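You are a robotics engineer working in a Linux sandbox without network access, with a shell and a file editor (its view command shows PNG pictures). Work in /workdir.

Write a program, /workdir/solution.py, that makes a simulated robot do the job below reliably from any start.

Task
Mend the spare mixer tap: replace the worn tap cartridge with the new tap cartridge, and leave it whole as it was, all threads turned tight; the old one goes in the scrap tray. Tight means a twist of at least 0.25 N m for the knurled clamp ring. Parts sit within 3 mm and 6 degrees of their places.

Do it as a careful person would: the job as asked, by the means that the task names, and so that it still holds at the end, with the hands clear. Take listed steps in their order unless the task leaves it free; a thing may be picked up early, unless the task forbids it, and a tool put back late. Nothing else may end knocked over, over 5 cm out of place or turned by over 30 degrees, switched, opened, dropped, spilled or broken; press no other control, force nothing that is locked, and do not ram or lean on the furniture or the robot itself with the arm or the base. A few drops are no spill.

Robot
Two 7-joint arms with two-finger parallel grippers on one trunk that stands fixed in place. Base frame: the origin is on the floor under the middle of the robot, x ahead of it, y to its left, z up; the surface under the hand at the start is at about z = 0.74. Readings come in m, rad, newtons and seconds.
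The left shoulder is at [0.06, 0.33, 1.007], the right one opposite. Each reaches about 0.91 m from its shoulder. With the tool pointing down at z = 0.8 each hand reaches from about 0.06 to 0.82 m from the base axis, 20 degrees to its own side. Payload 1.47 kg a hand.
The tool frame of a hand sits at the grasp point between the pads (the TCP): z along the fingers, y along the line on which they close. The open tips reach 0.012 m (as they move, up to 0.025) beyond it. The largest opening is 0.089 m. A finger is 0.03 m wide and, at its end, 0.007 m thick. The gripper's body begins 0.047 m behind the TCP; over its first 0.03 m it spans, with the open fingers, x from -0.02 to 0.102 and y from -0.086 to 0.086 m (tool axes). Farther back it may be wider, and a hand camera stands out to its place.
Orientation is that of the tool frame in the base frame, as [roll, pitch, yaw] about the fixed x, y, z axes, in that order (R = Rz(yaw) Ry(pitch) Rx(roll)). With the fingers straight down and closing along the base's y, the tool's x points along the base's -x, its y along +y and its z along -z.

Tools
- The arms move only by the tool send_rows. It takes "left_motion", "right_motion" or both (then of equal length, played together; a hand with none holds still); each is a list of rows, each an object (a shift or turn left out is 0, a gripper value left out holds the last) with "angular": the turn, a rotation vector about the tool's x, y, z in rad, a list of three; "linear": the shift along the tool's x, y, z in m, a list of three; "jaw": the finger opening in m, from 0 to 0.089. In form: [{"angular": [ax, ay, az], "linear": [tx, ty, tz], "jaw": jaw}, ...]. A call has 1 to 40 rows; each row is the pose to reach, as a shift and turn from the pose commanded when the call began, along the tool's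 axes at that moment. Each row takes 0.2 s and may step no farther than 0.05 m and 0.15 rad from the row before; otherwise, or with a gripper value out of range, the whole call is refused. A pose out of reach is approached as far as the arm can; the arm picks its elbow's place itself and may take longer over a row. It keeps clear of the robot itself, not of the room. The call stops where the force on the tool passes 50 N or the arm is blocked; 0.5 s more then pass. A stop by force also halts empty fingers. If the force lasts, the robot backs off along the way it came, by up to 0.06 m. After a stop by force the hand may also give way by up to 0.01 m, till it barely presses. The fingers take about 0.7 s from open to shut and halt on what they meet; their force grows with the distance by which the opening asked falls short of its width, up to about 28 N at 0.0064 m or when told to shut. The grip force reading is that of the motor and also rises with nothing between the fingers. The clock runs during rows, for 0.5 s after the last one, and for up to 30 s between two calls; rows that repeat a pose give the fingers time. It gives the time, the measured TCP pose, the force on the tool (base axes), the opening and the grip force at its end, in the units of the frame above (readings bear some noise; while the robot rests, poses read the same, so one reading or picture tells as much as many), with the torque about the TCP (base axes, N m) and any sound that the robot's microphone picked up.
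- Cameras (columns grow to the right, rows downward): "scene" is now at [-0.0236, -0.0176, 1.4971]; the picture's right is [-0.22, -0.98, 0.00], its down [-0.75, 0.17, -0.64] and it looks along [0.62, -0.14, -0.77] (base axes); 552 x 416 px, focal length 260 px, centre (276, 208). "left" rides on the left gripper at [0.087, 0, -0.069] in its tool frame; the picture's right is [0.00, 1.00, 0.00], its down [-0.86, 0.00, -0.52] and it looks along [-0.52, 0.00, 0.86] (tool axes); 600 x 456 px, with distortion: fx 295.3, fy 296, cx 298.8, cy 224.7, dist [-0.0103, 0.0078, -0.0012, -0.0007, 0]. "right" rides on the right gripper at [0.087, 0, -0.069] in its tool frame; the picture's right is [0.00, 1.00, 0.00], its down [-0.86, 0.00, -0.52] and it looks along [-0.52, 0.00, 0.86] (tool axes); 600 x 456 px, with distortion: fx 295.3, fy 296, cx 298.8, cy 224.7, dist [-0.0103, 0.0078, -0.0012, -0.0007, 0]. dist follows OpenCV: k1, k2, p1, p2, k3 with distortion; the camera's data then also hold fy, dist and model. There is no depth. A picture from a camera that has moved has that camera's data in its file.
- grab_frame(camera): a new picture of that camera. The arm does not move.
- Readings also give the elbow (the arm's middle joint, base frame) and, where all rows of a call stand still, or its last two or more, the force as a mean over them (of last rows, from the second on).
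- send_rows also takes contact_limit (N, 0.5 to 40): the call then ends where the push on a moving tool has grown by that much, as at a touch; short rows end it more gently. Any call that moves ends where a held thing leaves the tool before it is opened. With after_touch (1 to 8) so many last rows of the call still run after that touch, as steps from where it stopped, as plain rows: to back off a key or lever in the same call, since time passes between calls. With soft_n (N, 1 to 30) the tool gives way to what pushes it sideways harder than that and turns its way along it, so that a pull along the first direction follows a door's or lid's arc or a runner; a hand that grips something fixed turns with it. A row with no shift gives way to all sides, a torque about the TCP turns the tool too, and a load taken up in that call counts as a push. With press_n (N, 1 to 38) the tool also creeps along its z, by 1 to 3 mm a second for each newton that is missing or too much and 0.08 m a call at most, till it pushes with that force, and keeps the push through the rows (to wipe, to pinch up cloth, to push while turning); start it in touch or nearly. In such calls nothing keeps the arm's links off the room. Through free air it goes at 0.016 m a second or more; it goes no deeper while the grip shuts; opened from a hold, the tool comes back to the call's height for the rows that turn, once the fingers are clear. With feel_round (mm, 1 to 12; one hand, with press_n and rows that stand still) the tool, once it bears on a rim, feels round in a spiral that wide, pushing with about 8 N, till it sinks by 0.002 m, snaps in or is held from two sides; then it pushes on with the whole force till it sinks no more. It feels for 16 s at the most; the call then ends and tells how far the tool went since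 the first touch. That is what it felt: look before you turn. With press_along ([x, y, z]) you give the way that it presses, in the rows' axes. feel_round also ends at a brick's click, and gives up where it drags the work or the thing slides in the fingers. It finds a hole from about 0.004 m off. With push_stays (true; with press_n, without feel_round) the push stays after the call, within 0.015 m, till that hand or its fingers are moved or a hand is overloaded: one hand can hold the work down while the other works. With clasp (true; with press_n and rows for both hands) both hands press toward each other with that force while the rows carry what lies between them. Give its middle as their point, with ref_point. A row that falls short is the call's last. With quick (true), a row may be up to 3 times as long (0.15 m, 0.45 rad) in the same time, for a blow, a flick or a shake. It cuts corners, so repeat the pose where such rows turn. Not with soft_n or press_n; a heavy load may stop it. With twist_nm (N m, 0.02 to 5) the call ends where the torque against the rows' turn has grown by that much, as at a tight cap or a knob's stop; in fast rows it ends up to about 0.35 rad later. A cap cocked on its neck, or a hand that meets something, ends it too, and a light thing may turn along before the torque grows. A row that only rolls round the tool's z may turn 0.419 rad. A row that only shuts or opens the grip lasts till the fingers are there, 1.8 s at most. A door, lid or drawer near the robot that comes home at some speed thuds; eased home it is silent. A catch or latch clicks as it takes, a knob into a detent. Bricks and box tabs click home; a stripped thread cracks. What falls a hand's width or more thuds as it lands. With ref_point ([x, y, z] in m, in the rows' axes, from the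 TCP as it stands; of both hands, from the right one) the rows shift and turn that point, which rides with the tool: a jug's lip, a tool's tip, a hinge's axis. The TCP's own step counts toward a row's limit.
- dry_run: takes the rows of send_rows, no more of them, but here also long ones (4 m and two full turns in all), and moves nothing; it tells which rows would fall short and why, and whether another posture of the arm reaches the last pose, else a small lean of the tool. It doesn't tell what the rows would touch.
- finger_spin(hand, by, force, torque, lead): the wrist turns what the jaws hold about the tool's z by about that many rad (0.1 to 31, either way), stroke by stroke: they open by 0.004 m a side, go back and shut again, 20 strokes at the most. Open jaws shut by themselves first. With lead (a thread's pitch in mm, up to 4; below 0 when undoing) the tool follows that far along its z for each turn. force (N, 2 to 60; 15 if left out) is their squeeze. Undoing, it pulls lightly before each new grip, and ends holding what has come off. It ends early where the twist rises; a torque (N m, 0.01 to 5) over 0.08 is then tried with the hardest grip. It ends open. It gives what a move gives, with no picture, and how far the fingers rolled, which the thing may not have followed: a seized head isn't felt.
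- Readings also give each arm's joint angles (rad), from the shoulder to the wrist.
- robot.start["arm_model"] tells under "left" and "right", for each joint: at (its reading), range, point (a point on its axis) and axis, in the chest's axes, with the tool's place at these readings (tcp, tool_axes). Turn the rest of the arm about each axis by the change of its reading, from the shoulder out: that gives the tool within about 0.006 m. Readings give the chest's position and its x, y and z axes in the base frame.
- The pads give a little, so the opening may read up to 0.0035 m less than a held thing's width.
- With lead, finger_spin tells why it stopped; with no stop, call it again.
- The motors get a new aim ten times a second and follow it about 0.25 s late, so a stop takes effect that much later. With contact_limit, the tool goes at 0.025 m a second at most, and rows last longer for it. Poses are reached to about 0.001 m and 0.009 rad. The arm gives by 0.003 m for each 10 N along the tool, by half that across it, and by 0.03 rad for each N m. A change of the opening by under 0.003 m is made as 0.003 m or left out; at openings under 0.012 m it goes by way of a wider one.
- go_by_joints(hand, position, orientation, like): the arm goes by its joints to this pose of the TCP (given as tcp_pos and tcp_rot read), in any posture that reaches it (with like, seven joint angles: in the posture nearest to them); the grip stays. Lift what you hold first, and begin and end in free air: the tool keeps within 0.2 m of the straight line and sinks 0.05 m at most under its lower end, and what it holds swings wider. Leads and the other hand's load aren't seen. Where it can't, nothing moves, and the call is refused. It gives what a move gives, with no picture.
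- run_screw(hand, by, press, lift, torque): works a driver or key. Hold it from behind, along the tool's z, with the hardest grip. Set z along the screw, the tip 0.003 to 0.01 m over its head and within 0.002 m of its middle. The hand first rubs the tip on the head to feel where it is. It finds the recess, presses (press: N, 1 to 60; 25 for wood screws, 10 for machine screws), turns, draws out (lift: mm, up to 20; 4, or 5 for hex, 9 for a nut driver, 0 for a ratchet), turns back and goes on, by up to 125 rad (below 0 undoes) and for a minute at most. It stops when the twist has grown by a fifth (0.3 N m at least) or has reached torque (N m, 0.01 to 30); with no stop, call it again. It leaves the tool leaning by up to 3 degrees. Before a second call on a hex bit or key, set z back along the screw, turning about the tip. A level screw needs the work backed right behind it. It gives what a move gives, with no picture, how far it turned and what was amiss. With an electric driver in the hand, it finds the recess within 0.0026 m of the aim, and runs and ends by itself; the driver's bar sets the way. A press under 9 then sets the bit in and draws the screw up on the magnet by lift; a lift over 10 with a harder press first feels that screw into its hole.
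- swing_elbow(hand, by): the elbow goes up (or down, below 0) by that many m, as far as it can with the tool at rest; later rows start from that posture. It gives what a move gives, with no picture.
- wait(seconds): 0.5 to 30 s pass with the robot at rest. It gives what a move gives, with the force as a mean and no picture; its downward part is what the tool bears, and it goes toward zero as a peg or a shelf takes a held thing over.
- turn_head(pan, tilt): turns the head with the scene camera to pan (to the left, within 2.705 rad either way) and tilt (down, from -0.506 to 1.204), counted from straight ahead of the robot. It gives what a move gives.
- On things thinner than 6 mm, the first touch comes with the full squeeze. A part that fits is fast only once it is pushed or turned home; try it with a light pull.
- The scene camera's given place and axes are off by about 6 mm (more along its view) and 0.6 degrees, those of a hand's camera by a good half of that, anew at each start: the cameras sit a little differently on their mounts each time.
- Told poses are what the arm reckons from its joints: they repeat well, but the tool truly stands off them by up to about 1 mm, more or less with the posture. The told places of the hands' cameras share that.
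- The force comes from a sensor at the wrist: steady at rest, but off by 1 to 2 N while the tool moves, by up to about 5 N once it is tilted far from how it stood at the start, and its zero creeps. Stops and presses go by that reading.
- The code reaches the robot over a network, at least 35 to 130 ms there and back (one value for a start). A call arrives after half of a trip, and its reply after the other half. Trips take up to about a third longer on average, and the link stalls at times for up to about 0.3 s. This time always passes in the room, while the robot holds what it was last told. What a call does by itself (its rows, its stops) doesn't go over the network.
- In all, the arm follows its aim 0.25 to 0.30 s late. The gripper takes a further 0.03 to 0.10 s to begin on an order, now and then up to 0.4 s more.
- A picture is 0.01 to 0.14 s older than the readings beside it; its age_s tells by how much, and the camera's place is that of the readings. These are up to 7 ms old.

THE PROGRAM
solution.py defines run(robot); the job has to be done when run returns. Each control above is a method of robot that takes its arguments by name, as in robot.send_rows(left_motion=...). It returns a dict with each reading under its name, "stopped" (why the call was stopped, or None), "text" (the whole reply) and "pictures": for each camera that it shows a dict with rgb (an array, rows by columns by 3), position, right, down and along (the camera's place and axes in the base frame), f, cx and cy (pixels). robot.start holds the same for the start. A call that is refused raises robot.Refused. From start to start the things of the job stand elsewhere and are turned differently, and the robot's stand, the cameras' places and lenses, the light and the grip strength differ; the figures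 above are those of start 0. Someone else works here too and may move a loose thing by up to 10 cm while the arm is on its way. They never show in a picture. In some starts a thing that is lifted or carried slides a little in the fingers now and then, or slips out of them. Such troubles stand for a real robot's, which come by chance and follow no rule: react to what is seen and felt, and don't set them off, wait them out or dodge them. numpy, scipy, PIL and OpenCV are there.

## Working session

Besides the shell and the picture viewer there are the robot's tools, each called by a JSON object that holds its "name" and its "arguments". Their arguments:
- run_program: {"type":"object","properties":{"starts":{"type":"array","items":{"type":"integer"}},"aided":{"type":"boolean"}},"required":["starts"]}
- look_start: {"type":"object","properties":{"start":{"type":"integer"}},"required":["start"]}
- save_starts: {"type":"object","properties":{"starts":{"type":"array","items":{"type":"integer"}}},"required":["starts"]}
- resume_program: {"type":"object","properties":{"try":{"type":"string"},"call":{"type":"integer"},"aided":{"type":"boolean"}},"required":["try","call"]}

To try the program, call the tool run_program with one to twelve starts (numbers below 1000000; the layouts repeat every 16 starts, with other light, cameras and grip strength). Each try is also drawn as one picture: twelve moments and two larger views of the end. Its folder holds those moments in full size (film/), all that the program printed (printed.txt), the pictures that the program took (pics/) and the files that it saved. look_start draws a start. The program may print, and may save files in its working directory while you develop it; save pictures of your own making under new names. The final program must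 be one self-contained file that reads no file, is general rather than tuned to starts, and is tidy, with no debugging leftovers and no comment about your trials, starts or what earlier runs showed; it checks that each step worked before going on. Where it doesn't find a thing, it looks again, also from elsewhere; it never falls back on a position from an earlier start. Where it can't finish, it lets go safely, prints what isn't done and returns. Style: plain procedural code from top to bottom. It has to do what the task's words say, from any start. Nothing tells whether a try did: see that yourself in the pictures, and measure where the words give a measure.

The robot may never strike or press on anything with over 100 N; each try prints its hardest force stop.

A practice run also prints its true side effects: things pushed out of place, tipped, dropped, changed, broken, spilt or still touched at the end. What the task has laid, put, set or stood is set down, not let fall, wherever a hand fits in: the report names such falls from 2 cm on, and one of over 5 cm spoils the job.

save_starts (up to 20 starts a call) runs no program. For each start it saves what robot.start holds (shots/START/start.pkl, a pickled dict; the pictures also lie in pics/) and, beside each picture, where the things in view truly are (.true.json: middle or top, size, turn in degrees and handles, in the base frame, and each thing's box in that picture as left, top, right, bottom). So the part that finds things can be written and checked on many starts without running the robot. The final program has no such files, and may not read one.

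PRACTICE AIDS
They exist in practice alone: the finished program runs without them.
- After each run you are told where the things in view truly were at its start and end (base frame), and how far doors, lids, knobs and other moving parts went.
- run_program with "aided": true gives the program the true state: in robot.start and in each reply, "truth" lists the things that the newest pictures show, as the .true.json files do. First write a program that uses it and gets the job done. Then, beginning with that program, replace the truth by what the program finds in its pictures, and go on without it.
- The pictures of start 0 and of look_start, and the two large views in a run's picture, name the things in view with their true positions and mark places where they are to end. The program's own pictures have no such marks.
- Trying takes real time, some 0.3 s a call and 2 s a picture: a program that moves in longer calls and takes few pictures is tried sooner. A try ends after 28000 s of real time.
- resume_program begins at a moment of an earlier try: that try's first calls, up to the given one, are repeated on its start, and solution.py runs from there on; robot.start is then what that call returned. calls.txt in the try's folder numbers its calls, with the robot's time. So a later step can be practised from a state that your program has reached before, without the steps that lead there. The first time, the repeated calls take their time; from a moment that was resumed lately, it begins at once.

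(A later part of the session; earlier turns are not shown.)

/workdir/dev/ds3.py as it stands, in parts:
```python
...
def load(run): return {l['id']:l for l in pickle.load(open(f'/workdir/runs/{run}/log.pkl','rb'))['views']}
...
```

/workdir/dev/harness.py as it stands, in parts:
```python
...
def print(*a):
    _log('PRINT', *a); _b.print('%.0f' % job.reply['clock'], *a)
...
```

{"name": "run_program", "arguments": {"starts": [81,82,83,84,85,86,87,88,89,90,91,92]}}

```text
start 81: the program ran to its end; ended at 811 s after 354 calls; force stops 0; side effects: none; picture: runs/044_start81/film.png
truly, at the start (base frame, m): new tap cartridge middle [0.582, 0.121, 0.777], turned -150.0 degrees; tap handle middle [0.7, 0.09, 0.887], turned -90.0 degrees; tap cover middle [0.7, 0.12, 0.854], turned -90.0 degrees; tap scrap top [0.574, 0.224, 0.744], turned 78.0 degrees; scrap tray middle [0.574, 0.224, 0.751], turned 78.0 degrees; valve knob middle [0.58, 0.365, 0.751], turned -90.0 degrees; swivel spout middle [0.572, 0.51, 0.815], turned -90.0 degrees; carbon cartridge middle [0.62, 0.435, 0.78], turned -90.0 degrees; sediment cartridge middle [0.665, 0.365, 0.78], turned -90.0 degrees
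truly, at the end (base frame, m): tap handle middle [0.7, 0.09, 0.888], turned -90.0 degrees; tap cover middle [0.7, 0.12, 0.854], turned -90.0 degrees; worn tap cartridge middle [0.573, 0.224, 0.781], turned -90.0 degrees; tap scrap top [0.574, 0.224, 0.744], turned 78.0 degrees
The tap is mended.

start 82: the program ran to its end; ended at 829 s after 357 calls; force stops 0; side effects: none; picture: runs/044_start82/film.png
truly, at the start (base frame, m): new tap cartridge middle [0.467, 0.174, 0.777], turned 94.0 degrees; tap handle middle [0.65, 0.09, 0.887], turned -90.0 degrees; tap cover middle [0.65, 0.12, 0.854], turned -90.0 degrees; tap scrap top [0.555, 0.075, 0.744], turned 8.0 degrees; scrap tray middle [0.555, 0.075, 0.751], turned 8.0 degrees; long post middle [0.685, -0.328, 0.801], turned -90.0 degrees
truly, at the end (base frame, m): tap handle middle [0.651, 0.09, 0.888], turned -90.0 degrees; tap cover middle [0.65, 0.12, 0.854], turned -90.0 degrees; worn tap cartridge middle [0.554, 0.075, 0.781], turned -90.0 degrees; tap scrap top [0.555, 0.075, 0.744], turned 8.0 degrees; swivel spout middle [0.522, 0.51, 0.815], turned -90.0 degrees; valve knob middle [0.53, 0.365, 0.751], turned -90.0 degrees; plate tier middle [0.54, -0.408, 0.761], turned -90.0 degrees; carbon cartridge middle [0.57, 0.435, 0.78], turned -90.0 degrees
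The tap is mended.

start 83: the program ran to its end; ended at 1004 s after 436 calls; force stops 0; side effects: none; picture: runs/044_start83/film.png
truly, at the start (base frame, m): new tap cartridge middle [0.371, 0.125, 0.777], turned 147.0 degrees; tap handle middle [0.6, 0.04, 0.887], turned -90.0 degrees; tap cover middle [0.6, 0.07, 0.854], turned -90.0 degrees; tap scrap top [0.495, -0.105, 0.744], turned -90.0 degrees; scrap tray middle [0.495, -0.105, 0.751], turned -90.0 degrees; valve knob middle [0.48, 0.315, 0.751], turned -90.0 degrees; sediment cartridge middle [0.565, 0.315, 0.78], turned -90.0 degrees; carbon cartridge middle [0.52, 0.385, 0.78], turned -90.0 degrees; swivel spout middle [0.472, 0.46, 0.815], turned -90.0 degrees
truly, at the end (base frame, m): tap handle middle [0.6, 0.04, 0.888], turned -90.0 degrees; tap cover middle [0.6, 0.07, 0.854], turned -90.0 degrees; worn tap cartridge middle [0.492, -0.106, 0.781], turned -90.0 degrees; tap scrap top [0.495, -0.105, 0.744], turned -90.0 degrees; swivel spout middle [0.472, 0.46, 0.815], turned -90.0 degrees; valve knob middle [0.48, 0.315, 0.751], turned -90.0 degrees; carbon cartridge middle [0.52, 0.385, 0.78], turned -90.0 degrees; plate tier middle [0.49, -0.458, 0.761], turned -90.0 degrees; housing seal middle [0.495, 0.525, 0.758], turned -90.0 degrees; sediment cartridge middle [0.565, 0.315, 0.78], turned -90.0 degrees
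take off clamp ring: it slipped out of the fingers
put on new cartridge: it slipped out of the fingers
put on washer: it slipped out of the fingers
The tap is mended.

start 84: the program ran to its end; ended at 815 s after 369 calls; force stops 0; side effects: none; picture: runs/044_start84/film.png
truly, at the start (base frame, m): new tap cartridge middle [0.372, 0.021, 0.777], turned -44.0 degrees; tap handle middle [0.6, -0.11, 0.887], turned -90.0 degrees; tap cover middle [0.6, -0.08, 0.854], turned -90.0 degrees; tap scrap top [0.496, -0.042, 0.744], turned -54.0 degrees; scrap tray middle [0.496, -0.042, 0.751], turned -54.0 degrees; swivel spout middle [0.472, 0.31, 0.815], turned -90.0 degrees; valve knob middle [0.48, 0.165, 0.751], turned -90.0 degrees; carbon cartridge middle [0.52, 0.235, 0.78], turned -90.0 degrees; sediment cartridge middle [0.565, 0.165, 0.78], turned -90.0 degrees; tap leaflet middle [0.795, -0.136, 0.873], turned -83.0 degrees
truly, at the end (base frame, m): new tap cartridge middle [0.599, -0.08, 0.856], turned -91.0 degrees; tap handle middle [0.6, -0.111, 0.887], turned -91.0 degrees; tap cover middle [0.6, -0.08, 0.854], turned -90.0 degrees; worn tap cartridge middle [0.496, -0.042, 0.781], turned -90.0 degrees; tap scrap top [0.496, -0.042, 0.744], turned -54.0 degrees; swivel spout middle [0.472, 0.31, 0.815], turned -90.0 degrees; housing seal middle [0.495, 0.375, 0.758], turned -90.0 degrees; housing seal middle [0.495, 0.46, 0.758], turned -90.0 degrees; carbon cartridge middle [0.52, 0.235, 0.78], turned -90.0 degrees; seal board middle [0.495, 0.46, 0.752], turned -90.0 degrees; housing seal middle [0.495, 0.545, 0.758], turned -90.0 degrees; valve knob middle [0.48, 0.165, 0.751], turned -90.0 degrees
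The tap is mended.

start 85: the program ran to its end; ended at 946 s after 396 calls; force stops 0; side effects: none; picture: runs/044_start85/film.png
truly, at the start (base frame, m): new tap cartridge middle [0.664, 0.104, 0.777], turned -103.0 degrees; tap handle middle [0.65, -0.06, 0.887], turned -90.0 degrees; tap cover middle [0.65, -0.03, 0.854], turned -90.0 degrees; tap scrap top [0.537, 0.01, 0.744], turned 139.0 degrees; valve knob middle [0.53, 0.215, 0.751], turned -90.0 degrees; swivel spout middle [0.522, 0.36, 0.815], turned -90.0 degrees; carbon cartridge middle [0.57, 0.285, 0.78], turned -90.0 degrees; scrap tray middle [0.537, 0.01, 0.751], turned 139.0 degrees; sediment cartridge middle [0.615, 0.215, 0.78], turned -90.0 degrees; mineral cartridge middle [0.66, 0.285, 0.78], turned -90.0 degrees
truly, at the end (base frame, m): new tap cartridge middle [0.649, -0.029, 0.856], turned -89.0 degrees; heat stop ring middle [0.65, -0.029, 0.866], turned -90.0 degrees; tap handle middle [0.65, -0.06, 0.888], turned -89.0 degrees; knurled clamp ring middle [0.65, -0.03, 0.851], turned -88.0 degrees; tap cover middle [0.65, -0.03, 0.854], turned -91.0 degrees; worn tap cartridge middle [0.536, 0.01, 0.781], turned -90.0 degrees; tap scrap top [0.537, 0.01, 0.744], turned 139.0 degrees; swivel spout middle [0.522, 0.36, 0.815], turned -90.0 degrees; housing seal middle [0.545, 0.425, 0.758], turned -90.0 degrees; carbon cartridge middle [0.57, 0.285, 0.78], turned -90.0 degrees
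take off washer: it slipped out of the fingers
The tap is mended.

start 86: the program ran to its end; ended at 845 s after 362 calls; force stops 0; side effects: none; picture: runs/044_start86/film.png
truly, at the start (base frame, m): new tap cartridge middle [0.415, -0.058, 0.777], turned 104.0 degrees; tap handle middle [0.6, 0.04, 0.887], turned -90.0 degrees; tap cover middle [0.6, 0.07, 0.854], turned -90.0 degrees; tap scrap top [0.495, -0.105, 0.744], turned -90.0 degrees; scrap tray middle [0.495, -0.105, 0.751], turned -90.0 degrees; valve knob middle [0.48, 0.315, 0.751], turned -90.0 degrees; sediment cartridge middle [0.565, 0.315, 0.78], turned -90.0 degrees; carbon cartridge middle [0.52, 0.385, 0.78], turned -90.0 degrees; swivel spout middle [0.472, 0.46, 0.815], turned -90.0 degrees
truly, at the end (base frame, m): tap handle middle [0.601, 0.04, 0.888], turned -89.0 degrees; tap cover middle [0.6, 0.07, 0.854], turned -90.0 degrees; worn tap cartridge middle [0.493, -0.105, 0.781], turned -90.0 degrees; tap scrap top [0.495, -0.105, 0.744], turned -90.0 degrees; swivel spout middle [0.472, 0.46, 0.815], turned -90.0 degrees; valve knob middle [0.48, 0.315, 0.751], turned -90.0 degrees; carbon cartridge middle [0.52, 0.385, 0.78], turned -90.0 degrees; plate tier middle [0.49, -0.458, 0.761], turned -90.0 degrees; housing seal middle [0.495, 0.525, 0.758], turned -90.0 degrees; sediment cartridge middle [0.565, 0.315, 0.78], turned -90.0 degrees
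The tap is mended.

start 87: the program ran to its end; ended at 847 s after 357 calls; force stops 0; side effects: none; picture: runs/044_start87/film.png
truly, at the start (base frame, m): new tap cartridge middle [0.739, -0.109, 0.777], turned -97.0 degrees; tap handle middle [0.65, -0.06, 0.887], turned -90.0 degrees; tap cover middle [0.65, -0.03, 0.854], turned -90.0 degrees; tap scrap top [0.483, 0.037, 0.744], turned 73.0 degrees; scrap tray middle [0.483, 0.037, 0.751], turned 73.0 degrees; valve knob middle [0.53, 0.215, 0.751], turned -90.0 degrees
truly, at the end (base frame, m): tap handle middle [0.65, -0.06, 0.888], turned -90.0 degrees; tap cover middle [0.65, -0.03, 0.854], turned -90.0 degrees; worn tap cartridge middle [0.48, 0.04, 0.781], turned -90.0 degrees; tap scrap top [0.483, 0.037, 0.744], turned 73.0 degrees; swivel spout middle [0.522, 0.36, 0.815], turned -90.0 degrees; housing seal middle [0.545, 0.425, 0.758], turned -90.0 degrees; carbon cartridge middle [0.57, 0.285, 0.78], turned -90.0 degrees
The tap is mended.

start 88: the program ran to its end; ended at 883 s after 367 calls; force stops 0; side effects: none; picture: runs/044_start88/film.png
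truly, at the start (base frame, m): new tap cartridge middle [0.402, 0.035, 0.777], turned -103.0 degrees; tap handle middle [0.6, -0.11, 0.887], turned -90.0 degrees; tap cover middle [0.6, -0.08, 0.854], turned -90.0 degrees; tap scrap top [0.467, -0.068, 0.744], turned -53.0 degrees; scrap tray middle [0.467, -0.068, 0.751], turned -53.0 degrees; valve knob middle [0.48, 0.165, 0.751], turned -90.0 degrees; swivel spout middle [0.472, 0.31, 0.815], turned -90.0 degrees; sediment cartridge middle [0.565, 0.165, 0.78], turned -90.0 degrees; carbon cartridge middle [0.52, 0.235, 0.78], turned -90.0 degrees
truly, at the end (base frame, m): new tap cartridge middle [0.598, -0.08, 0.856], turned -89.0 degrees; tap handle middle [0.599, -0.11, 0.887], turned -91.0 degrees; tap cover middle [0.6, -0.08, 0.854], turned -90.0 degrees; worn tap cartridge middle [0.465, -0.067, 0.781], turned -90.0 degrees; tap scrap top [0.467, -0.068, 0.744], turned -53.0 degrees; swivel spout middle [0.472, 0.31, 0.815], turned -90.0 degrees; housing seal middle [0.495, 0.375, 0.758], turned -90.0 degrees; housing seal middle [0.495, 0.46, 0.758], turned -90.0 degrees; carbon cartridge middle [0.52, 0.235, 0.78], turned -90.0 degrees; seal board middle [0.495, 0.46, 0.752], turned -90.0 degrees; housing seal middle [0.495, 0.545, 0.758], turned -90.0 degrees; valve knob middle [0.48, 0.165, 0.751], turned -90.0 degrees
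The tap is mended.

start 89: the program ran to its end; ended at 872 s after 366 calls; force stops 0; side effects: none; picture: runs/044_start89/film.png
truly, at the start (base frame, m): new tap cartridge middle [0.614, -0.083, 0.777], turned -5.0 degrees; tap handle middle [0.6, 0.04, 0.887], turned -90.0 degrees; tap cover middle [0.6, 0.07, 0.854], turned -90.0 degrees; tap scrap top [0.495, -0.105, 0.744], turned -90.0 degrees; scrap tray middle [0.495, -0.105, 0.751], turned -90.0 degrees
truly, at the end (base frame, m): tap handle middle [0.6, 0.039, 0.888], turned -90.0 degrees; tap cover middle [0.6, 0.07, 0.854], turned -90.0 degrees; worn tap cartridge middle [0.493, -0.104, 0.781], turned -90.0 degrees; tap scrap top [0.495, -0.105, 0.744], turned -90.0 degrees; swivel spout middle [0.472, 0.46, 0.815], turned -90.0 degrees; valve knob middle [0.48, 0.315, 0.751], turned -90.0 degrees; carbon cartridge middle [0.52, 0.385, 0.78], turned -90.0 degrees; plate tier middle [0.49, -0.458, 0.761], turned -90.0 degrees; housing seal middle [0.495, 0.525, 0.758], turned -90.0 degrees; sediment cartridge middle [0.565, 0.315, 0.78], turned -90.0 degrees
The tap is mended.

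start 90: the program ran to its end; ended at 862 s after 361 calls; force stops 0; side effects: none; picture: runs/044_start90/film.png
truly, at the start (base frame, m): new tap cartridge middle [0.595, 0.105, 0.777], turned 148.0 degrees; tap handle middle [0.6, -0.11, 0.887], turned -90.0 degrees; tap cover middle [0.6, -0.08, 0.854], turned -90.0 degrees; tap scrap top [0.495, -0.255, 0.744], turned -90.0 degrees; swivel spout middle [0.472, 0.31, 0.815], turned -90.0 degrees; carbon cartridge middle [0.52, 0.235, 0.78], turned -90.0 degrees; valve knob middle [0.48, 0.165, 0.751], turned -90.0 degrees; sediment cartridge middle [0.565, 0.165, 0.78], turned -90.0 degrees; scrap tray middle [0.495, -0.255, 0.751], turned -90.0 degrees; mineral cartridge middle [0.61, 0.235, 0.78], turned -90.0 degrees
truly, at the end (base frame, m): new tap cartridge middle [0.599, -0.08, 0.856], turned -90.0 degrees; tap handle middle [0.6, -0.11, 0.888], turned -90.0 degrees; tap cover middle [0.6, -0.08, 0.854], turned -90.0 degrees; worn tap cartridge middle [0.495, -0.254, 0.781], turned -89.0 degrees; tap scrap top [0.495, -0.255, 0.744], turned -90.0 degrees; swivel spout middle [0.472, 0.31, 0.815], turned -90.0 degrees; housing seal middle [0.495, 0.375, 0.758], turned -90.0 degrees; housing seal middle [0.495, 0.46, 0.758], turned -90.0 degrees; carbon cartridge middle [0.52, 0.235, 0.78], turned -90.0 degrees; seal board middle [0.495, 0.46, 0.752], turned -90.0 degrees; scrap tray middle [0.495, -0.255, 0.751], turned -90.0 degrees; housing seal middle [0.495, 0.545, 0.758], turned -90.0 degrees; valve knob middle [0.48, 0.165, 0.751], turned -90.0 degrees
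The tap is mended.

start 91: the program ran to its end; ended at 963 s after 417 calls; force stops 0; side effects: none; picture: runs/044_start91/film.png
truly, at the start (base frame, m): new tap cartridge middle [0.696, -0.133, 0.777], turned 28.0 degrees; tap handle middle [0.6, -0.01, 0.887], turned -90.0 degrees; tap cover middle [0.6, 0.02, 0.854], turned -90.0 degrees; tap scrap top [0.443, 0.081, 0.744], turned 113.0 degrees; scrap tray middle [0.443, 0.081, 0.751], turned 113.0 degrees; valve knob middle [0.48, 0.265, 0.751], turned -90.0 degrees; swivel spout middle [0.472, 0.41, 0.815], turned -90.0 degrees; sediment cartridge middle [0.565, 0.265, 0.78], turned -90.0 degrees; carbon cartridge middle [0.52, 0.335, 0.78], turned -90.0 degrees
truly, at the end (base frame, m): tap handle middle [0.601, -0.01, 0.888], turned -89.0 degrees; tap cover middle [0.6, 0.02, 0.854], turned -90.0 degrees; worn tap cartridge middle [0.443, 0.081, 0.781], turned -90.0 degrees; tap scrap top [0.443, 0.081, 0.744], turned 113.0 degrees; swivel spout middle [0.472, 0.41, 0.815], turned -90.0 degrees; carbon cartridge middle [0.52, 0.335, 0.78], turned -90.0 degrees; valve knob middle [0.48, 0.265, 0.751], turned -90.0 degrees; housing seal middle [0.495, 0.475, 0.758], turned -90.0 degrees; plate tier middle [0.49, -0.508, 0.761], turned -90.0 degrees; sediment cartridge middle [0.565, 0.265, 0.78], turned -90.0 degrees
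put on cover: it is no longer where it was
The tap is mended.

start 92: the program ran to its end; ended at 826 s after 359 calls; force stops 0; side effects: none; picture: runs/044_start92/film.png
truly, at the start (base frame, m): new tap cartridge middle [0.442, 0.051, 0.777], turned -90.0 degrees; tap handle middle [0.6, -0.11, 0.887], turned -90.0 degrees; tap cover middle [0.6, -0.08, 0.854], turned -90.0 degrees; tap scrap top [0.495, -0.255, 0.744], turned -90.0 degrees; scrap tray middle [0.495, -0.255, 0.751], turned -90.0 degrees; swivel spout middle [0.472, 0.31, 0.815], turned -90.0 degrees; valve knob middle [0.48, 0.165, 0.751], turned -90.0 degrees; carbon cartridge middle [0.52, 0.235, 0.78], turned -90.0 degrees; sediment cartridge middle [0.565, 0.165, 0.78], turned -90.0 degrees; mineral cartridge middle [0.61, 0.235, 0.78], turned -90.0 degrees
truly, at the end (base frame, m): new tap cartridge middle [0.599, -0.079, 0.856], turned -89.0 degrees; tap handle middle [0.601, -0.11, 0.887], turned -89.0 degrees; tap cover middle [0.6, -0.08, 0.854], turned -90.0 degrees; worn tap cartridge middle [0.493, -0.254, 0.781], turned -90.0 degrees; tap scrap top [0.495, -0.255, 0.744], turned -90.0 degrees; swivel spout middle [0.472, 0.31, 0.815], turned -90.0 degrees; housing seal middle [0.495, 0.375, 0.758], turned -90.0 degrees; housing seal middle [0.495, 0.46, 0.758], turned -90.0 degrees; carbon cartridge middle [0.52, 0.235, 0.78], turned -90.0 degrees; seal board middle [0.495, 0.46, 0.752], turned -90.0 degrees; scrap tray middle [0.495, -0.255, 0.751], turned -90.0 degrees; housing seal middle [0.495, 0.545, 0.758], turned -90.0 degrees; valve knob middle [0.48, 0.165, 0.751], turned -90.0 degrees
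The tap is mended.
```

View /workdir/runs/044_start83/film.png

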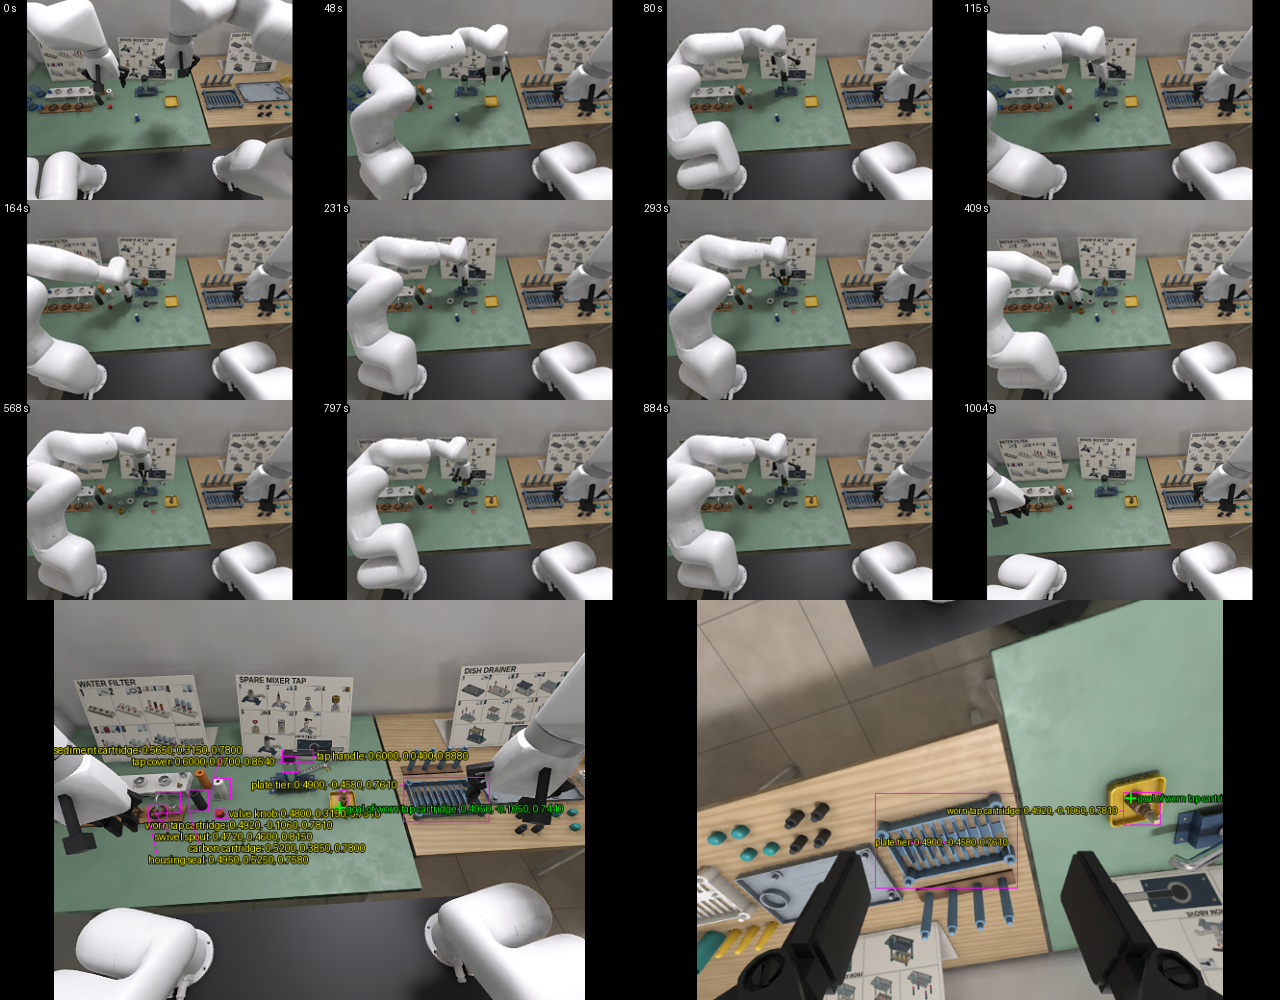

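```bash
cd /workdir; ls runs/044_start83 runs/044_start83/film; ls runs/044_start83/pics | tail -6; cat runs/044_start83/printed.txt
```

```text
runs/044_start83:
calls.txt
film
film.png
pics
printed.txt
solution.py

runs/044_start83/film:
00_0s.png
01_48s.png
02_80s.png
03_115s.png
04_164s.png
05_231s.png
06_293s.png
07_409s.png
08_568s.png
09_797s.png
10_884s.png
11_1004s.png
468_left.json
468_left.png
486_left.json
486_left.png
488_left.json
488_left.png
take off clamp ring: it slipped out of the fingers
put on new cartridge: it slipped out of the fingers
put on washer: it slipped out of the fingers
The tap is mended.
```

```bash
cd /workdir; cat > dev/ends.py <<'E'
import sys,glob,cv2,numpy as np
tiles=[]
for d in sorted(glob.glob(f'/workdir/runs/{sys.argv[1]}_start*'),key=lambda s:int(s.split('start')[1])):
    im=cv2.imread(sorted(glob.glob(d+'/film/*.png'))[-1]); h,w=im.shape[:2]
    c=cv2.resize(im[int(h*.28):int(h*.72),int(w*.25):int(w*.68)],(480,370),interpolation=cv2.INTER_CUBIC)
    cv2.putText(c,d.split('start')[1],(5,25),0,0.9,(0,0,255),2); tiles.append(c)
while len(tiles)%4: tiles.append(0*tiles[0])
cv2.imwrite('/workdir/pics/ends.png',np.vstack([np.hstack(tiles[i:i+4]) for i in range(0,len(tiles),4)]))
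E
python3 dev/ends.py 044
```

```text
(no output)
```

View /workdir/pics/ends.png

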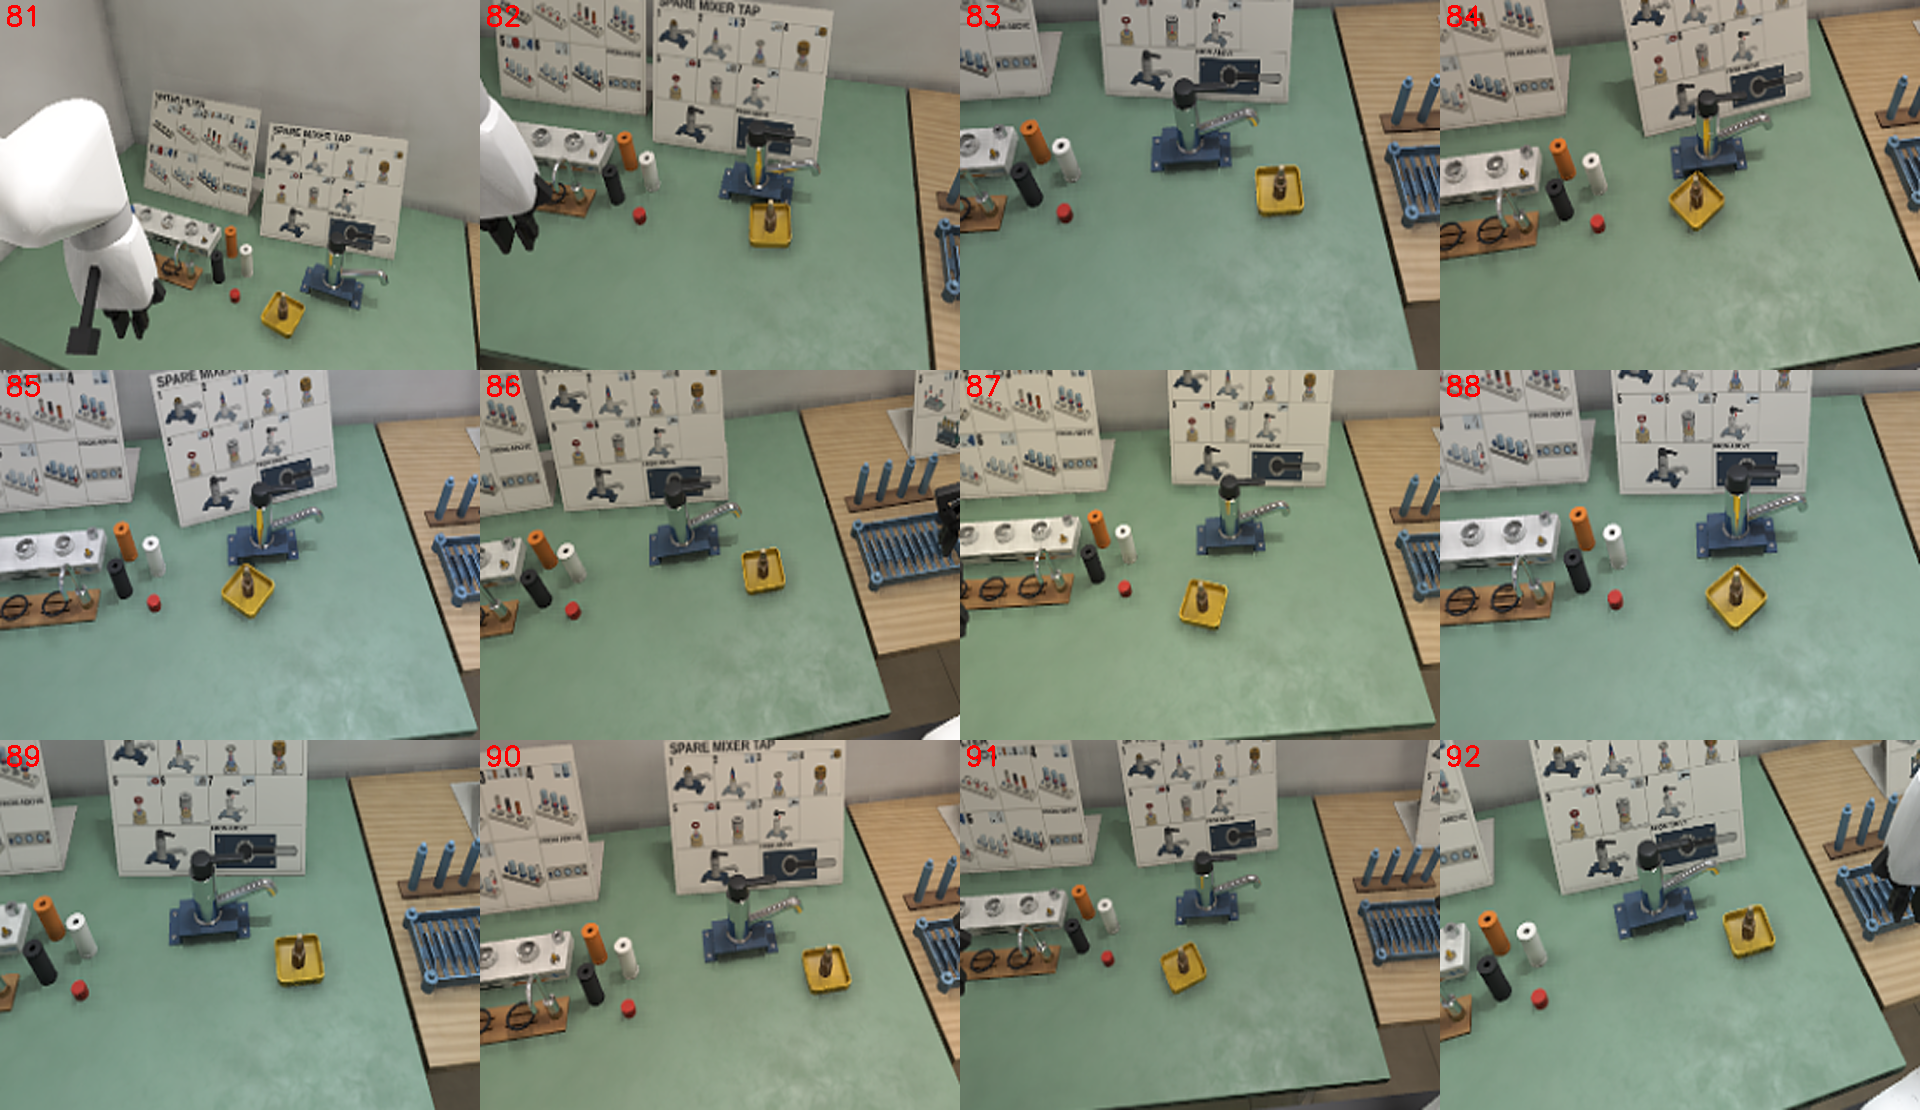

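{"name": "run_program", "arguments": {"starts": [93,94,95,96,97,98,99,100,101,102,103,104]}}

```text
start 93: the program ran to its end; ended at 943 s after 389 calls; force stops 0; side effects: none; picture: runs/045_start93/film.png
truly, at the start (base frame, m): new tap cartridge middle [0.636, -0.154, 0.777], turned 93.0 degrees; tap handle middle [0.6, -0.06, 0.887], turned -90.0 degrees; tap cover middle [0.6, -0.03, 0.854], turned -90.0 degrees; tap scrap top [0.479, -0.041, 0.744], turned -14.0 degrees; valve knob middle [0.48, 0.215, 0.751], turned -90.0 degrees; scrap tray middle [0.479, -0.041, 0.751], turned -14.0 degrees; sediment cartridge middle [0.565, 0.215, 0.78], turned -90.0 degrees; carbon cartridge middle [0.52, 0.285, 0.78], turned -90.0 degrees; swivel spout middle [0.472, 0.36, 0.815], turned -90.0 degrees; long post middle [0.635, -0.478, 0.801], turned -90.0 degrees; mineral cartridge middle [0.61, 0.285, 0.78], turned -90.0 degrees; long post middle [0.635, -0.536, 0.801], turned -90.0 degrees
truly, at the end (base frame, m): new tap cartridge middle [0.599, -0.03, 0.856], turned -91.0 degrees; tap handle middle [0.6, -0.06, 0.888], turned -90.0 degrees; tap cover middle [0.6, -0.03, 0.854], turned -90.0 degrees; worn tap cartridge middle [0.477, -0.038, 0.781], turned -90.0 degrees; tap scrap top [0.479, -0.041, 0.744], turned -14.0 degrees; swivel spout middle [0.472, 0.36, 0.815], turned -90.0 degrees; housing seal middle [0.495, 0.425, 0.758], turned -90.0 degrees; carbon cartridge middle [0.52, 0.285, 0.78], turned -90.0 degrees; valve knob middle [0.48, 0.215, 0.751], turned -90.0 degrees; housing seal middle [0.495, 0.51, 0.758], turned -90.0 degrees; seal board middle [0.495, 0.51, 0.752], turned -90.0 degrees
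take off stop ring: it slipped out of the fingers
The tap is mended.

start 94: the program ran to its end; ended at 903 s after 385 calls; force stops 0; side effects: none; picture: runs/045_start94/film.png
truly, at the start (base frame, m): new tap cartridge middle [0.594, 0.1, 0.777], turned 45.0 degrees; tap handle middle [0.6, -0.11, 0.887], turned -90.0 degrees; tap cover middle [0.6, -0.08, 0.854], turned -90.0 degrees; tap scrap top [0.495, -0.255, 0.744], turned -90.0 degrees; scrap tray middle [0.495, -0.255, 0.751], turned -90.0 degrees; valve knob middle [0.48, 0.165, 0.751], turned -90.0 degrees; sediment cartridge middle [0.565, 0.165, 0.78], turned -90.0 degrees; swivel spout middle [0.472, 0.31, 0.815], turned -90.0 degrees; carbon cartridge middle [0.52, 0.235, 0.78], turned -90.0 degrees
truly, at the end (base frame, m): new tap cartridge middle [0.599, -0.08, 0.856], turned -91.0 degrees; tap handle middle [0.601, -0.11, 0.888], turned -90.0 degrees; tap cover middle [0.6, -0.08, 0.854], turned -89.0 degrees; worn tap cartridge middle [0.494, -0.251, 0.781], turned -90.0 degrees; tap scrap top [0.495, -0.255, 0.744], turned -90.0 degrees; swivel spout middle [0.472, 0.31, 0.815], turned -90.0 degrees; housing seal middle [0.495, 0.375, 0.758], turned -90.0 degrees; housing seal middle [0.495, 0.46, 0.758], turned -90.0 degrees; carbon cartridge middle [0.52, 0.235, 0.78], turned -90.0 degrees; seal board middle [0.495, 0.46, 0.752], turned -90.0 degrees; scrap tray middle [0.495, -0.255, 0.751], turned -90.0 degrees; housing seal middle [0.495, 0.545, 0.758], turned -90.0 degrees; valve knob middle [0.48, 0.165, 0.751], turned -90.0 degrees
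put on cover: it does not go on
The tap is mended.

start 95: the program ran to its end; ended at 870 s after 358 calls; force stops 0; side effects: none; picture: runs/045_start95/film.png
truly, at the start (base frame, m): new tap cartridge middle [0.605, 0.104, 0.777], turned 54.0 degrees; tap handle middle [0.65, -0.06, 0.887], turned -90.0 degrees; tap cover middle [0.65, -0.03, 0.854], turned -90.0 degrees; tap scrap top [0.545, -0.205, 0.744], turned -90.0 degrees; swivel spout middle [0.522, 0.36, 0.815], turned -90.0 degrees; valve knob middle [0.53, 0.215, 0.751], turned -90.0 degrees; carbon cartridge middle [0.57, 0.285, 0.78], turned -90.0 degrees; sediment cartridge middle [0.615, 0.215, 0.78], turned -90.0 degrees; scrap tray middle [0.545, -0.205, 0.751], turned -90.0 degrees; mineral cartridge middle [0.66, 0.285, 0.78], turned -90.0 degrees; housing seal middle [0.545, 0.425, 0.758], turned -90.0 degrees
truly, at the end (base frame, m): new tap cartridge middle [0.649, -0.03, 0.856], turned -88.0 degrees; tap handle middle [0.651, -0.06, 0.888], turned -88.0 degrees; tap cover middle [0.65, -0.03, 0.854], turned -91.0 degrees; worn tap cartridge middle [0.545, -0.205, 0.781], turned -90.0 degrees; tap scrap top [0.545, -0.205, 0.744], turned -90.0 degrees; swivel spout middle [0.522, 0.36, 0.815], turned -90.0 degrees; housing seal middle [0.545, 0.425, 0.758], turned -90.0 degrees; carbon cartridge middle [0.57, 0.285, 0.78], turned -90.0 degrees
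The tap is mended.

start 96: the program ran to its end; ended at 1027 s after 422 calls; force stops 0; side effects: none; picture: runs/045_start96/film.png
truly, at the start (base frame, m): new tap cartridge middle [0.48, 0.002, 0.777], turned 27.0 degrees; tap handle middle [0.65, -0.06, 0.887], turned -90.0 degrees; tap cover middle [0.65, -0.03, 0.854], turned -90.0 degrees; tap scrap top [0.545, -0.205, 0.744], turned -90.0 degrees; valve knob middle [0.53, 0.215, 0.751], turned -90.0 degrees; swivel spout middle [0.522, 0.36, 0.815], turned -90.0 degrees; scrap tray middle [0.545, -0.205, 0.751], turned -90.0 degrees; carbon cartridge middle [0.57, 0.285, 0.78], turned -90.0 degrees; sediment cartridge middle [0.615, 0.215, 0.78], turned -90.0 degrees
truly, at the end (base frame, m): heat stop ring middle [0.65, -0.03, 0.866], turned -91.0 degrees; tap handle middle [0.65, -0.06, 0.888], turned -91.0 degrees; knurled clamp ring middle [0.65, -0.03, 0.851], turned -56.0 degrees; tap cover middle [0.65, -0.03, 0.854], turned -89.0 degrees; worn tap cartridge middle [0.543, -0.205, 0.781], turned -91.0 degrees; tap scrap top [0.545, -0.205, 0.744], turned -90.0 degrees; swivel spout middle [0.522, 0.36, 0.815], turned -90.0 degrees; housing seal middle [0.545, 0.425, 0.758], turned -90.0 degrees; carbon cartridge middle [0.57, 0.285, 0.78], turned -90.0 degrees
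take off clamp ring: it slipped out of the fingers
The tap is mended.

start 97: the program ran to its end; ended at 840 s after 362 calls; force stops 0; side effects: none; picture: runs/045_start97/film.png
truly, at the start (base frame, m): new tap cartridge middle [0.582, 0.121, 0.777], turned -150.0 degrees; tap handle middle [0.7, 0.09, 0.887], turned -90.0 degrees; tap cover middle [0.7, 0.12, 0.854], turned -90.0 degrees; tap scrap top [0.574, 0.224, 0.744], turned 78.0 degrees; scrap tray middle [0.574, 0.224, 0.751], turned 78.0 degrees; valve knob middle [0.58, 0.365, 0.751], turned -90.0 degrees; carbon cartridge middle [0.62, 0.435, 0.78], turned -90.0 degrees; sediment cartridge middle [0.665, 0.365, 0.78], turned -90.0 degrees; swivel spout middle [0.572, 0.51, 0.815], turned -90.0 degrees
truly, at the end (base frame, m): tap handle middle [0.7, 0.09, 0.888], turned -90.0 degrees; tap cover middle [0.7, 0.12, 0.854], turned -90.0 degrees; worn tap cartridge middle [0.572, 0.224, 0.781], turned -90.0 degrees; tap scrap top [0.574, 0.224, 0.744], turned 78.0 degrees
The tap is mended.

start 98: the program ran to its end; ended at 842 s after 359 calls; force stops 0; side effects: none; picture: runs/045_start98/film.png
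truly, at the start (base frame, m): new tap cartridge middle [0.467, 0.174, 0.777], turned 94.0 degrees; tap handle middle [0.65, 0.09, 0.887], turned -90.0 degrees; tap cover middle [0.65, 0.12, 0.854], turned -90.0 degrees; tap scrap top [0.555, 0.075, 0.744], turned 8.0 degrees
truly, at the end (base frame, m): tap handle middle [0.651, 0.089, 0.888], turned -89.0 degrees; tap cover middle [0.65, 0.12, 0.854], turned -91.0 degrees; worn tap cartridge middle [0.553, 0.075, 0.781], turned -90.0 degrees; tap scrap top [0.555, 0.075, 0.744], turned 8.0 degrees; swivel spout middle [0.522, 0.51, 0.815], turned -90.0 degrees; valve knob middle [0.53, 0.365, 0.751], turned -90.0 degrees; plate tier middle [0.54, -0.408, 0.761], turned -90.0 degrees; carbon cartridge middle [0.57, 0.435, 0.78], turned -90.0 degrees
The tap is mended.

start 99: the program ran to its end; ended at 823 s after 359 calls; force stops 0; side effects: none; picture: runs/045_start99/film.png
truly, at the start (base frame, m): new tap cartridge middle [0.371, 0.125, 0.777], turned 147.0 degrees; tap handle middle [0.6, 0.04, 0.887], turned -90.0 degrees; tap cover middle [0.6, 0.07, 0.854], turned -90.0 degrees; tap scrap top [0.495, -0.105, 0.744], turned -90.0 degrees; valve knob middle [0.48, 0.315, 0.751], turned -90.0 degrees; sediment cartridge middle [0.565, 0.315, 0.78], turned -90.0 degrees; carbon cartridge middle [0.52, 0.385, 0.78], turned -90.0 degrees; swivel spout middle [0.472, 0.46, 0.815], turned -90.0 degrees; scrap tray middle [0.495, -0.105, 0.751], turned -90.0 degrees; mineral cartridge middle [0.61, 0.385, 0.78], turned -90.0 degrees
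truly, at the end (base frame, m): tap handle middle [0.6, 0.039, 0.888], turned -90.0 degrees; tap cover middle [0.6, 0.07, 0.854], turned -90.0 degrees; worn tap cartridge middle [0.494, -0.105, 0.781], turned -90.0 degrees; tap scrap top [0.495, -0.105, 0.744], turned -90.0 degrees; swivel spout middle [0.472, 0.46, 0.815], turned -90.0 degrees; valve knob middle [0.48, 0.315, 0.751], turned -90.0 degrees; carbon cartridge middle [0.52, 0.385, 0.78], turned -90.0 degrees; plate tier middle [0.49, -0.458, 0.761], turned -90.0 degrees; housing seal middle [0.495, 0.525, 0.758], turned -90.0 degrees; sediment cartridge middle [0.565, 0.315, 0.78], turned -90.0 degrees
The tap is mended.

start 100: the program ran to its end; ended at 822 s after 355 calls; force stops 0; side effects: none; picture: runs/045_start100/film.png
truly, at the start (base frame, m): new tap cartridge middle [0.372, 0.021, 0.777], turned -44.0 degrees; tap handle middle [0.6, -0.11, 0.887], turned -90.0 degrees; tap cover middle [0.6, -0.08, 0.854], turned -90.0 degrees; tap scrap top [0.496, -0.042, 0.744], turned -54.0 degrees; scrap tray middle [0.496, -0.042, 0.751], turned -54.0 degrees; swivel spout middle [0.472, 0.31, 0.815], turned -90.0 degrees; valve knob middle [0.48, 0.165, 0.751], turned -90.0 degrees; carbon cartridge middle [0.52, 0.235, 0.78], turned -90.0 degrees; sediment cartridge middle [0.565, 0.165, 0.78], turned -90.0 degrees
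truly, at the end (base frame, m): new tap cartridge middle [0.599, -0.079, 0.856], turned -90.0 degrees; tap handle middle [0.601, -0.11, 0.888], turned -90.0 degrees; tap cover middle [0.6, -0.08, 0.854], turned -91.0 degrees; worn tap cartridge middle [0.496, -0.042, 0.781], turned -90.0 degrees; tap scrap top [0.496, -0.042, 0.744], turned -54.0 degrees; swivel spout middle [0.472, 0.31, 0.815], turned -90.0 degrees; housing seal middle [0.495, 0.375, 0.758], turned -90.0 degrees; housing seal middle [0.495, 0.46, 0.758], turned -90.0 degrees; carbon cartridge middle [0.52, 0.235, 0.78], turned -90.0 degrees; seal board middle [0.495, 0.46, 0.752], turned -90.0 degrees; housing seal middle [0.495, 0.545, 0.758], turned -90.0 degrees; valve knob middle [0.48, 0.165, 0.751], turned -90.0 degrees
The tap is mended.

start 101: the program ran to its end; ended at 888 s after 386 calls; force stops 0; side effects: none; picture: runs/045_start101/film.png
truly, at the start (base frame, m): new tap cartridge middle [0.664, 0.104, 0.777], turned -103.0 degrees; tap handle middle [0.65, -0.06, 0.887], turned -90.0 degrees; tap cover middle [0.65, -0.03, 0.854], turned -90.0 degrees; tap scrap top [0.537, 0.01, 0.744], turned 139.0 degrees; swivel spout middle [0.522, 0.36, 0.815], turned -90.0 degrees; valve knob middle [0.53, 0.215, 0.751], turned -90.0 degrees; carbon cartridge middle [0.57, 0.285, 0.78], turned -90.0 degrees; sediment cartridge middle [0.615, 0.215, 0.78], turned -90.0 degrees
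truly, at the end (base frame, m): new tap cartridge middle [0.649, -0.029, 0.856], turned -91.0 degrees; heat stop ring middle [0.651, -0.029, 0.866], turned -90.0 degrees; tap handle middle [0.65, -0.06, 0.887], turned -90.0 degrees; knurled clamp ring middle [0.65, -0.03, 0.851], turned -81.0 degrees; tap cover middle [0.65, -0.03, 0.854], turned -91.0 degrees; worn tap cartridge middle [0.537, 0.011, 0.781], turned -90.0 degrees; tap scrap top [0.537, 0.01, 0.744], turned 139.0 degrees; swivel spout middle [0.522, 0.36, 0.815], turned -90.0 degrees; housing seal middle [0.545, 0.425, 0.758], turned -90.0 degrees; carbon cartridge middle [0.57, 0.285, 0.78], turned -90.0 degrees
The tap is mended.

start 102: the program ran to its end; ended at 839 s after 361 calls; force stops 0; side effects: none; picture: runs/045_start102/film.png
truly, at the start (base frame, m): new tap cartridge middle [0.415, -0.058, 0.777], turned 104.0 degrees; tap handle middle [0.6, 0.04, 0.887], turned -90.0 degrees; tap cover middle [0.6, 0.07, 0.854], turned -90.0 degrees; tap scrap top [0.495, -0.105, 0.744], turned -90.0 degrees; sediment cartridge middle [0.565, 0.315, 0.78], turned -90.0 degrees; carbon cartridge middle [0.52, 0.385, 0.78], turned -90.0 degrees; valve knob middle [0.48, 0.315, 0.751], turned -90.0 degrees; swivel spout middle [0.472, 0.46, 0.815], turned -90.0 degrees; mineral cartridge middle [0.61, 0.385, 0.78], turned -90.0 degrees; scrap tray middle [0.495, -0.105, 0.751], turned -90.0 degrees; housing seal middle [0.495, 0.525, 0.758], turned -90.0 degrees
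truly, at the end (base frame, m): tap handle middle [0.6, 0.039, 0.888], turned -90.0 degrees; tap cover middle [0.6, 0.07, 0.854], turned -90.0 degrees; worn tap cartridge middle [0.493, -0.104, 0.781], turned -90.0 degrees; tap scrap top [0.495, -0.105, 0.744], turned -90.0 degrees; swivel spout middle [0.472, 0.46, 0.815], turned -90.0 degrees; valve knob middle [0.48, 0.315, 0.751], turned -90.0 degrees; carbon cartridge middle [0.52, 0.385, 0.78], turned -90.0 degrees; plate tier middle [0.49, -0.458, 0.761], turned -90.0 degrees; housing seal middle [0.495, 0.525, 0.758], turned -90.0 degrees; sediment cartridge middle [0.565, 0.315, 0.78], turned -90.0 degrees
The tap is mended.

start 103: the program ran to its end; ended at 874 s after 360 calls; force stops 0; side effects: none; picture: runs/045_start103/film.png
truly, at the start (base frame, m): new tap cartridge middle [0.739, -0.109, 0.777], turned -97.0 degrees; tap handle middle [0.65, -0.06, 0.887], turned -90.0 degrees; tap cover middle [0.65, -0.03, 0.854], turned -90.0 degrees; tap scrap top [0.483, 0.037, 0.744], turned 73.0 degrees; scrap tray middle [0.483, 0.037, 0.751], turned 73.0 degrees; valve knob middle [0.53, 0.215, 0.751], turned -90.0 degrees; swivel spout middle [0.522, 0.36, 0.815], turned -90.0 degrees; carbon cartridge middle [0.57, 0.285, 0.78], turned -90.0 degrees; sediment cartridge middle [0.615, 0.215, 0.78], turned -90.0 degrees
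truly, at the end (base frame, m): tap handle middle [0.651, -0.06, 0.887], turned -90.0 degrees; tap cover middle [0.65, -0.03, 0.854], turned -90.0 degrees; worn tap cartridge middle [0.483, 0.038, 0.781], turned -90.0 degrees; tap scrap top [0.483, 0.037, 0.744], turned 73.0 degrees; swivel spout middle [0.522, 0.36, 0.815], turned -90.0 degrees; housing seal middle [0.545, 0.425, 0.758], turned -90.0 degrees; carbon cartridge middle [0.57, 0.285, 0.78], turned -90.0 degrees
The tap is mended.

start 104: the program ran to its end; ended at 862 s after 364 calls; force stops 0; side effects: none; picture: runs/045_start104/film.png
truly, at the start (base frame, m): new tap cartridge middle [0.402, 0.035, 0.777], turned -103.0 degrees; tap handle middle [0.6, -0.11, 0.887], turned -90.0 degrees; tap cover middle [0.6, -0.08, 0.854], turned -90.0 degrees; tap scrap top [0.467, -0.068, 0.744], turned -53.0 degrees; swivel spout middle [0.472, 0.31, 0.815], turned -90.0 degrees; carbon cartridge middle [0.52, 0.235, 0.78], turned -90.0 degrees; valve knob middle [0.48, 0.165, 0.751], turned -90.0 degrees; sediment cartridge middle [0.565, 0.165, 0.78], turned -90.0 degrees; scrap tray middle [0.467, -0.068, 0.751], turned -53.0 degrees; mineral cartridge middle [0.61, 0.235, 0.78], turned -90.0 degrees
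truly, at the end (base frame, m): new tap cartridge middle [0.598, -0.08, 0.856], turned -88.0 degrees; tap handle middle [0.6, -0.11, 0.887], turned -90.0 degrees; tap cover middle [0.6, -0.08, 0.854], turned -90.0 degrees; worn tap cartridge middle [0.464, -0.067, 0.781], turned -90.0 degrees; tap scrap top [0.467, -0.068, 0.744], turned -53.0 degrees; swivel spout middle [0.472, 0.31, 0.815], turned -90.0 degrees; housing seal middle [0.495, 0.375, 0.758], turned -90.0 degrees; housing seal middle [0.495, 0.46, 0.758], turned -90.0 degrees; carbon cartridge middle [0.52, 0.235, 0.78], turned -90.0 degrees; seal board middle [0.495, 0.46, 0.752], turned -90.0 degrees; housing seal middle [0.495, 0.545, 0.758], turned -90.0 degrees; valve knob middle [0.48, 0.165, 0.751], turned -90.0 degrees
The tap is mended.
```

```bash
cd /workdir/dev; grep -n finger_spin ../runs/045_start96/calls.txt; python3 - <<'E'
import pickle,glob,numpy as np
out=[]
for d in sorted(glob.glob('/workdir/runs/0[1-4]*_start*/log.pkl')):
    run=d.split('/')[3]
    if run[:3] not in('016','029','040','043'): continue
    try: P=pickle.load(open(d,'rb'))
    except Exception as e: continue
    vs=P['views'] if isinstance(P,dict) else P
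    ys=[(t['yaw'],t['centre'][2]) for v in vs for t in v['truth'] if t['name']=='knurled clamp ring']
    if ys and abs(ys[-1][1]-0.851)<0.002: out.append((run,ys[0][0],ys[-1][0]))
print(' '.join(f'{r[:3]}/{r[9:]}:{b:.0f}' for r,a,b in out)); print({a for r,a,b in out})
E
cat hook_tq.py
```

```text
118:118 258.5 s finger_spin
324:324 806.0 s finger_spin
016/21:-85 016/23:-84 016/25:149 016/27:139 016/33:139 016/34:143 016/35:147 016/36:-84 016/38:146 016/40:-84 016/42:-83 029/50:149 029/53:-161 029/54:147 029/55:-89 029/56:-75 029/57:151 040/58:-84 040/59:140 040/60:-78 040/61:-88 040/62:-86 040/64:0 040/66:142 040/67:161 040/68:-84 040/71:-87 043/64:-84 043/69:-86 043/70:147 043/72:-155 043/73:149 043/74:-85 043/75:138 043/76:-83 043/77:-87 043/78:-87 043/79:-78 043/80:-86
{-90.0}

def _yaw():
    look(); t = _S['truth'].get('clamp ring'); _log('RING', t and (t['centre'], t['yaw'], t['foot_top_z']))
def _turn(by, nm):
    tool = over_tap("clamp ring"); set_jaws(0.055); move(tool, 0.004); set_jaws(0)
    job.reply = job.robot.wait(seconds=1); m0 = reading("moment")[2]; y0 = here()[3]; g = reading("grip_force")
    send([{"angular": [0, 0, by * k / 30]} for k in range(1, 31)], twist_nm=nm)
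    _log('TQ', by, nm, 'turn deg %.2f' % np.degrees(here()[3] - y0), 'moment %.3f' % (reading("moment")[2] - m0), g, job.reply['stopped'])
    set_jaws(0.07); _yaw()
def _tq():
    set_jaws(0.07); _yaw()
    for by, nm in ((0.3, 0.25), (0.3, 0.3), (-0.3, 0.25), (-0.3, 0.25), (0.3, 0.35), (0.3, 0.5), (-0.3, 0.3), (-0.3, 0.5)):
        _turn(by, nm)
    rise()
def _tq():
    set_jaws(0.07); _yaw()
    for nm in (0.25, 0.38, 0.38, 0.45, 0.55, 0.7, 0.9, 1.3):
        tool = over_tap("clamp ring"); set_jaws(0.055); move(tool, 0.004)
        job.reply = job.robot.finger_spin(hand=job.hand.name, by=2, force=25, lead=1.5, torque=nm)
        _log('TQ', nm, job.reply['stopped']); set_jaws(0.07); _yaw()
    rise()
```

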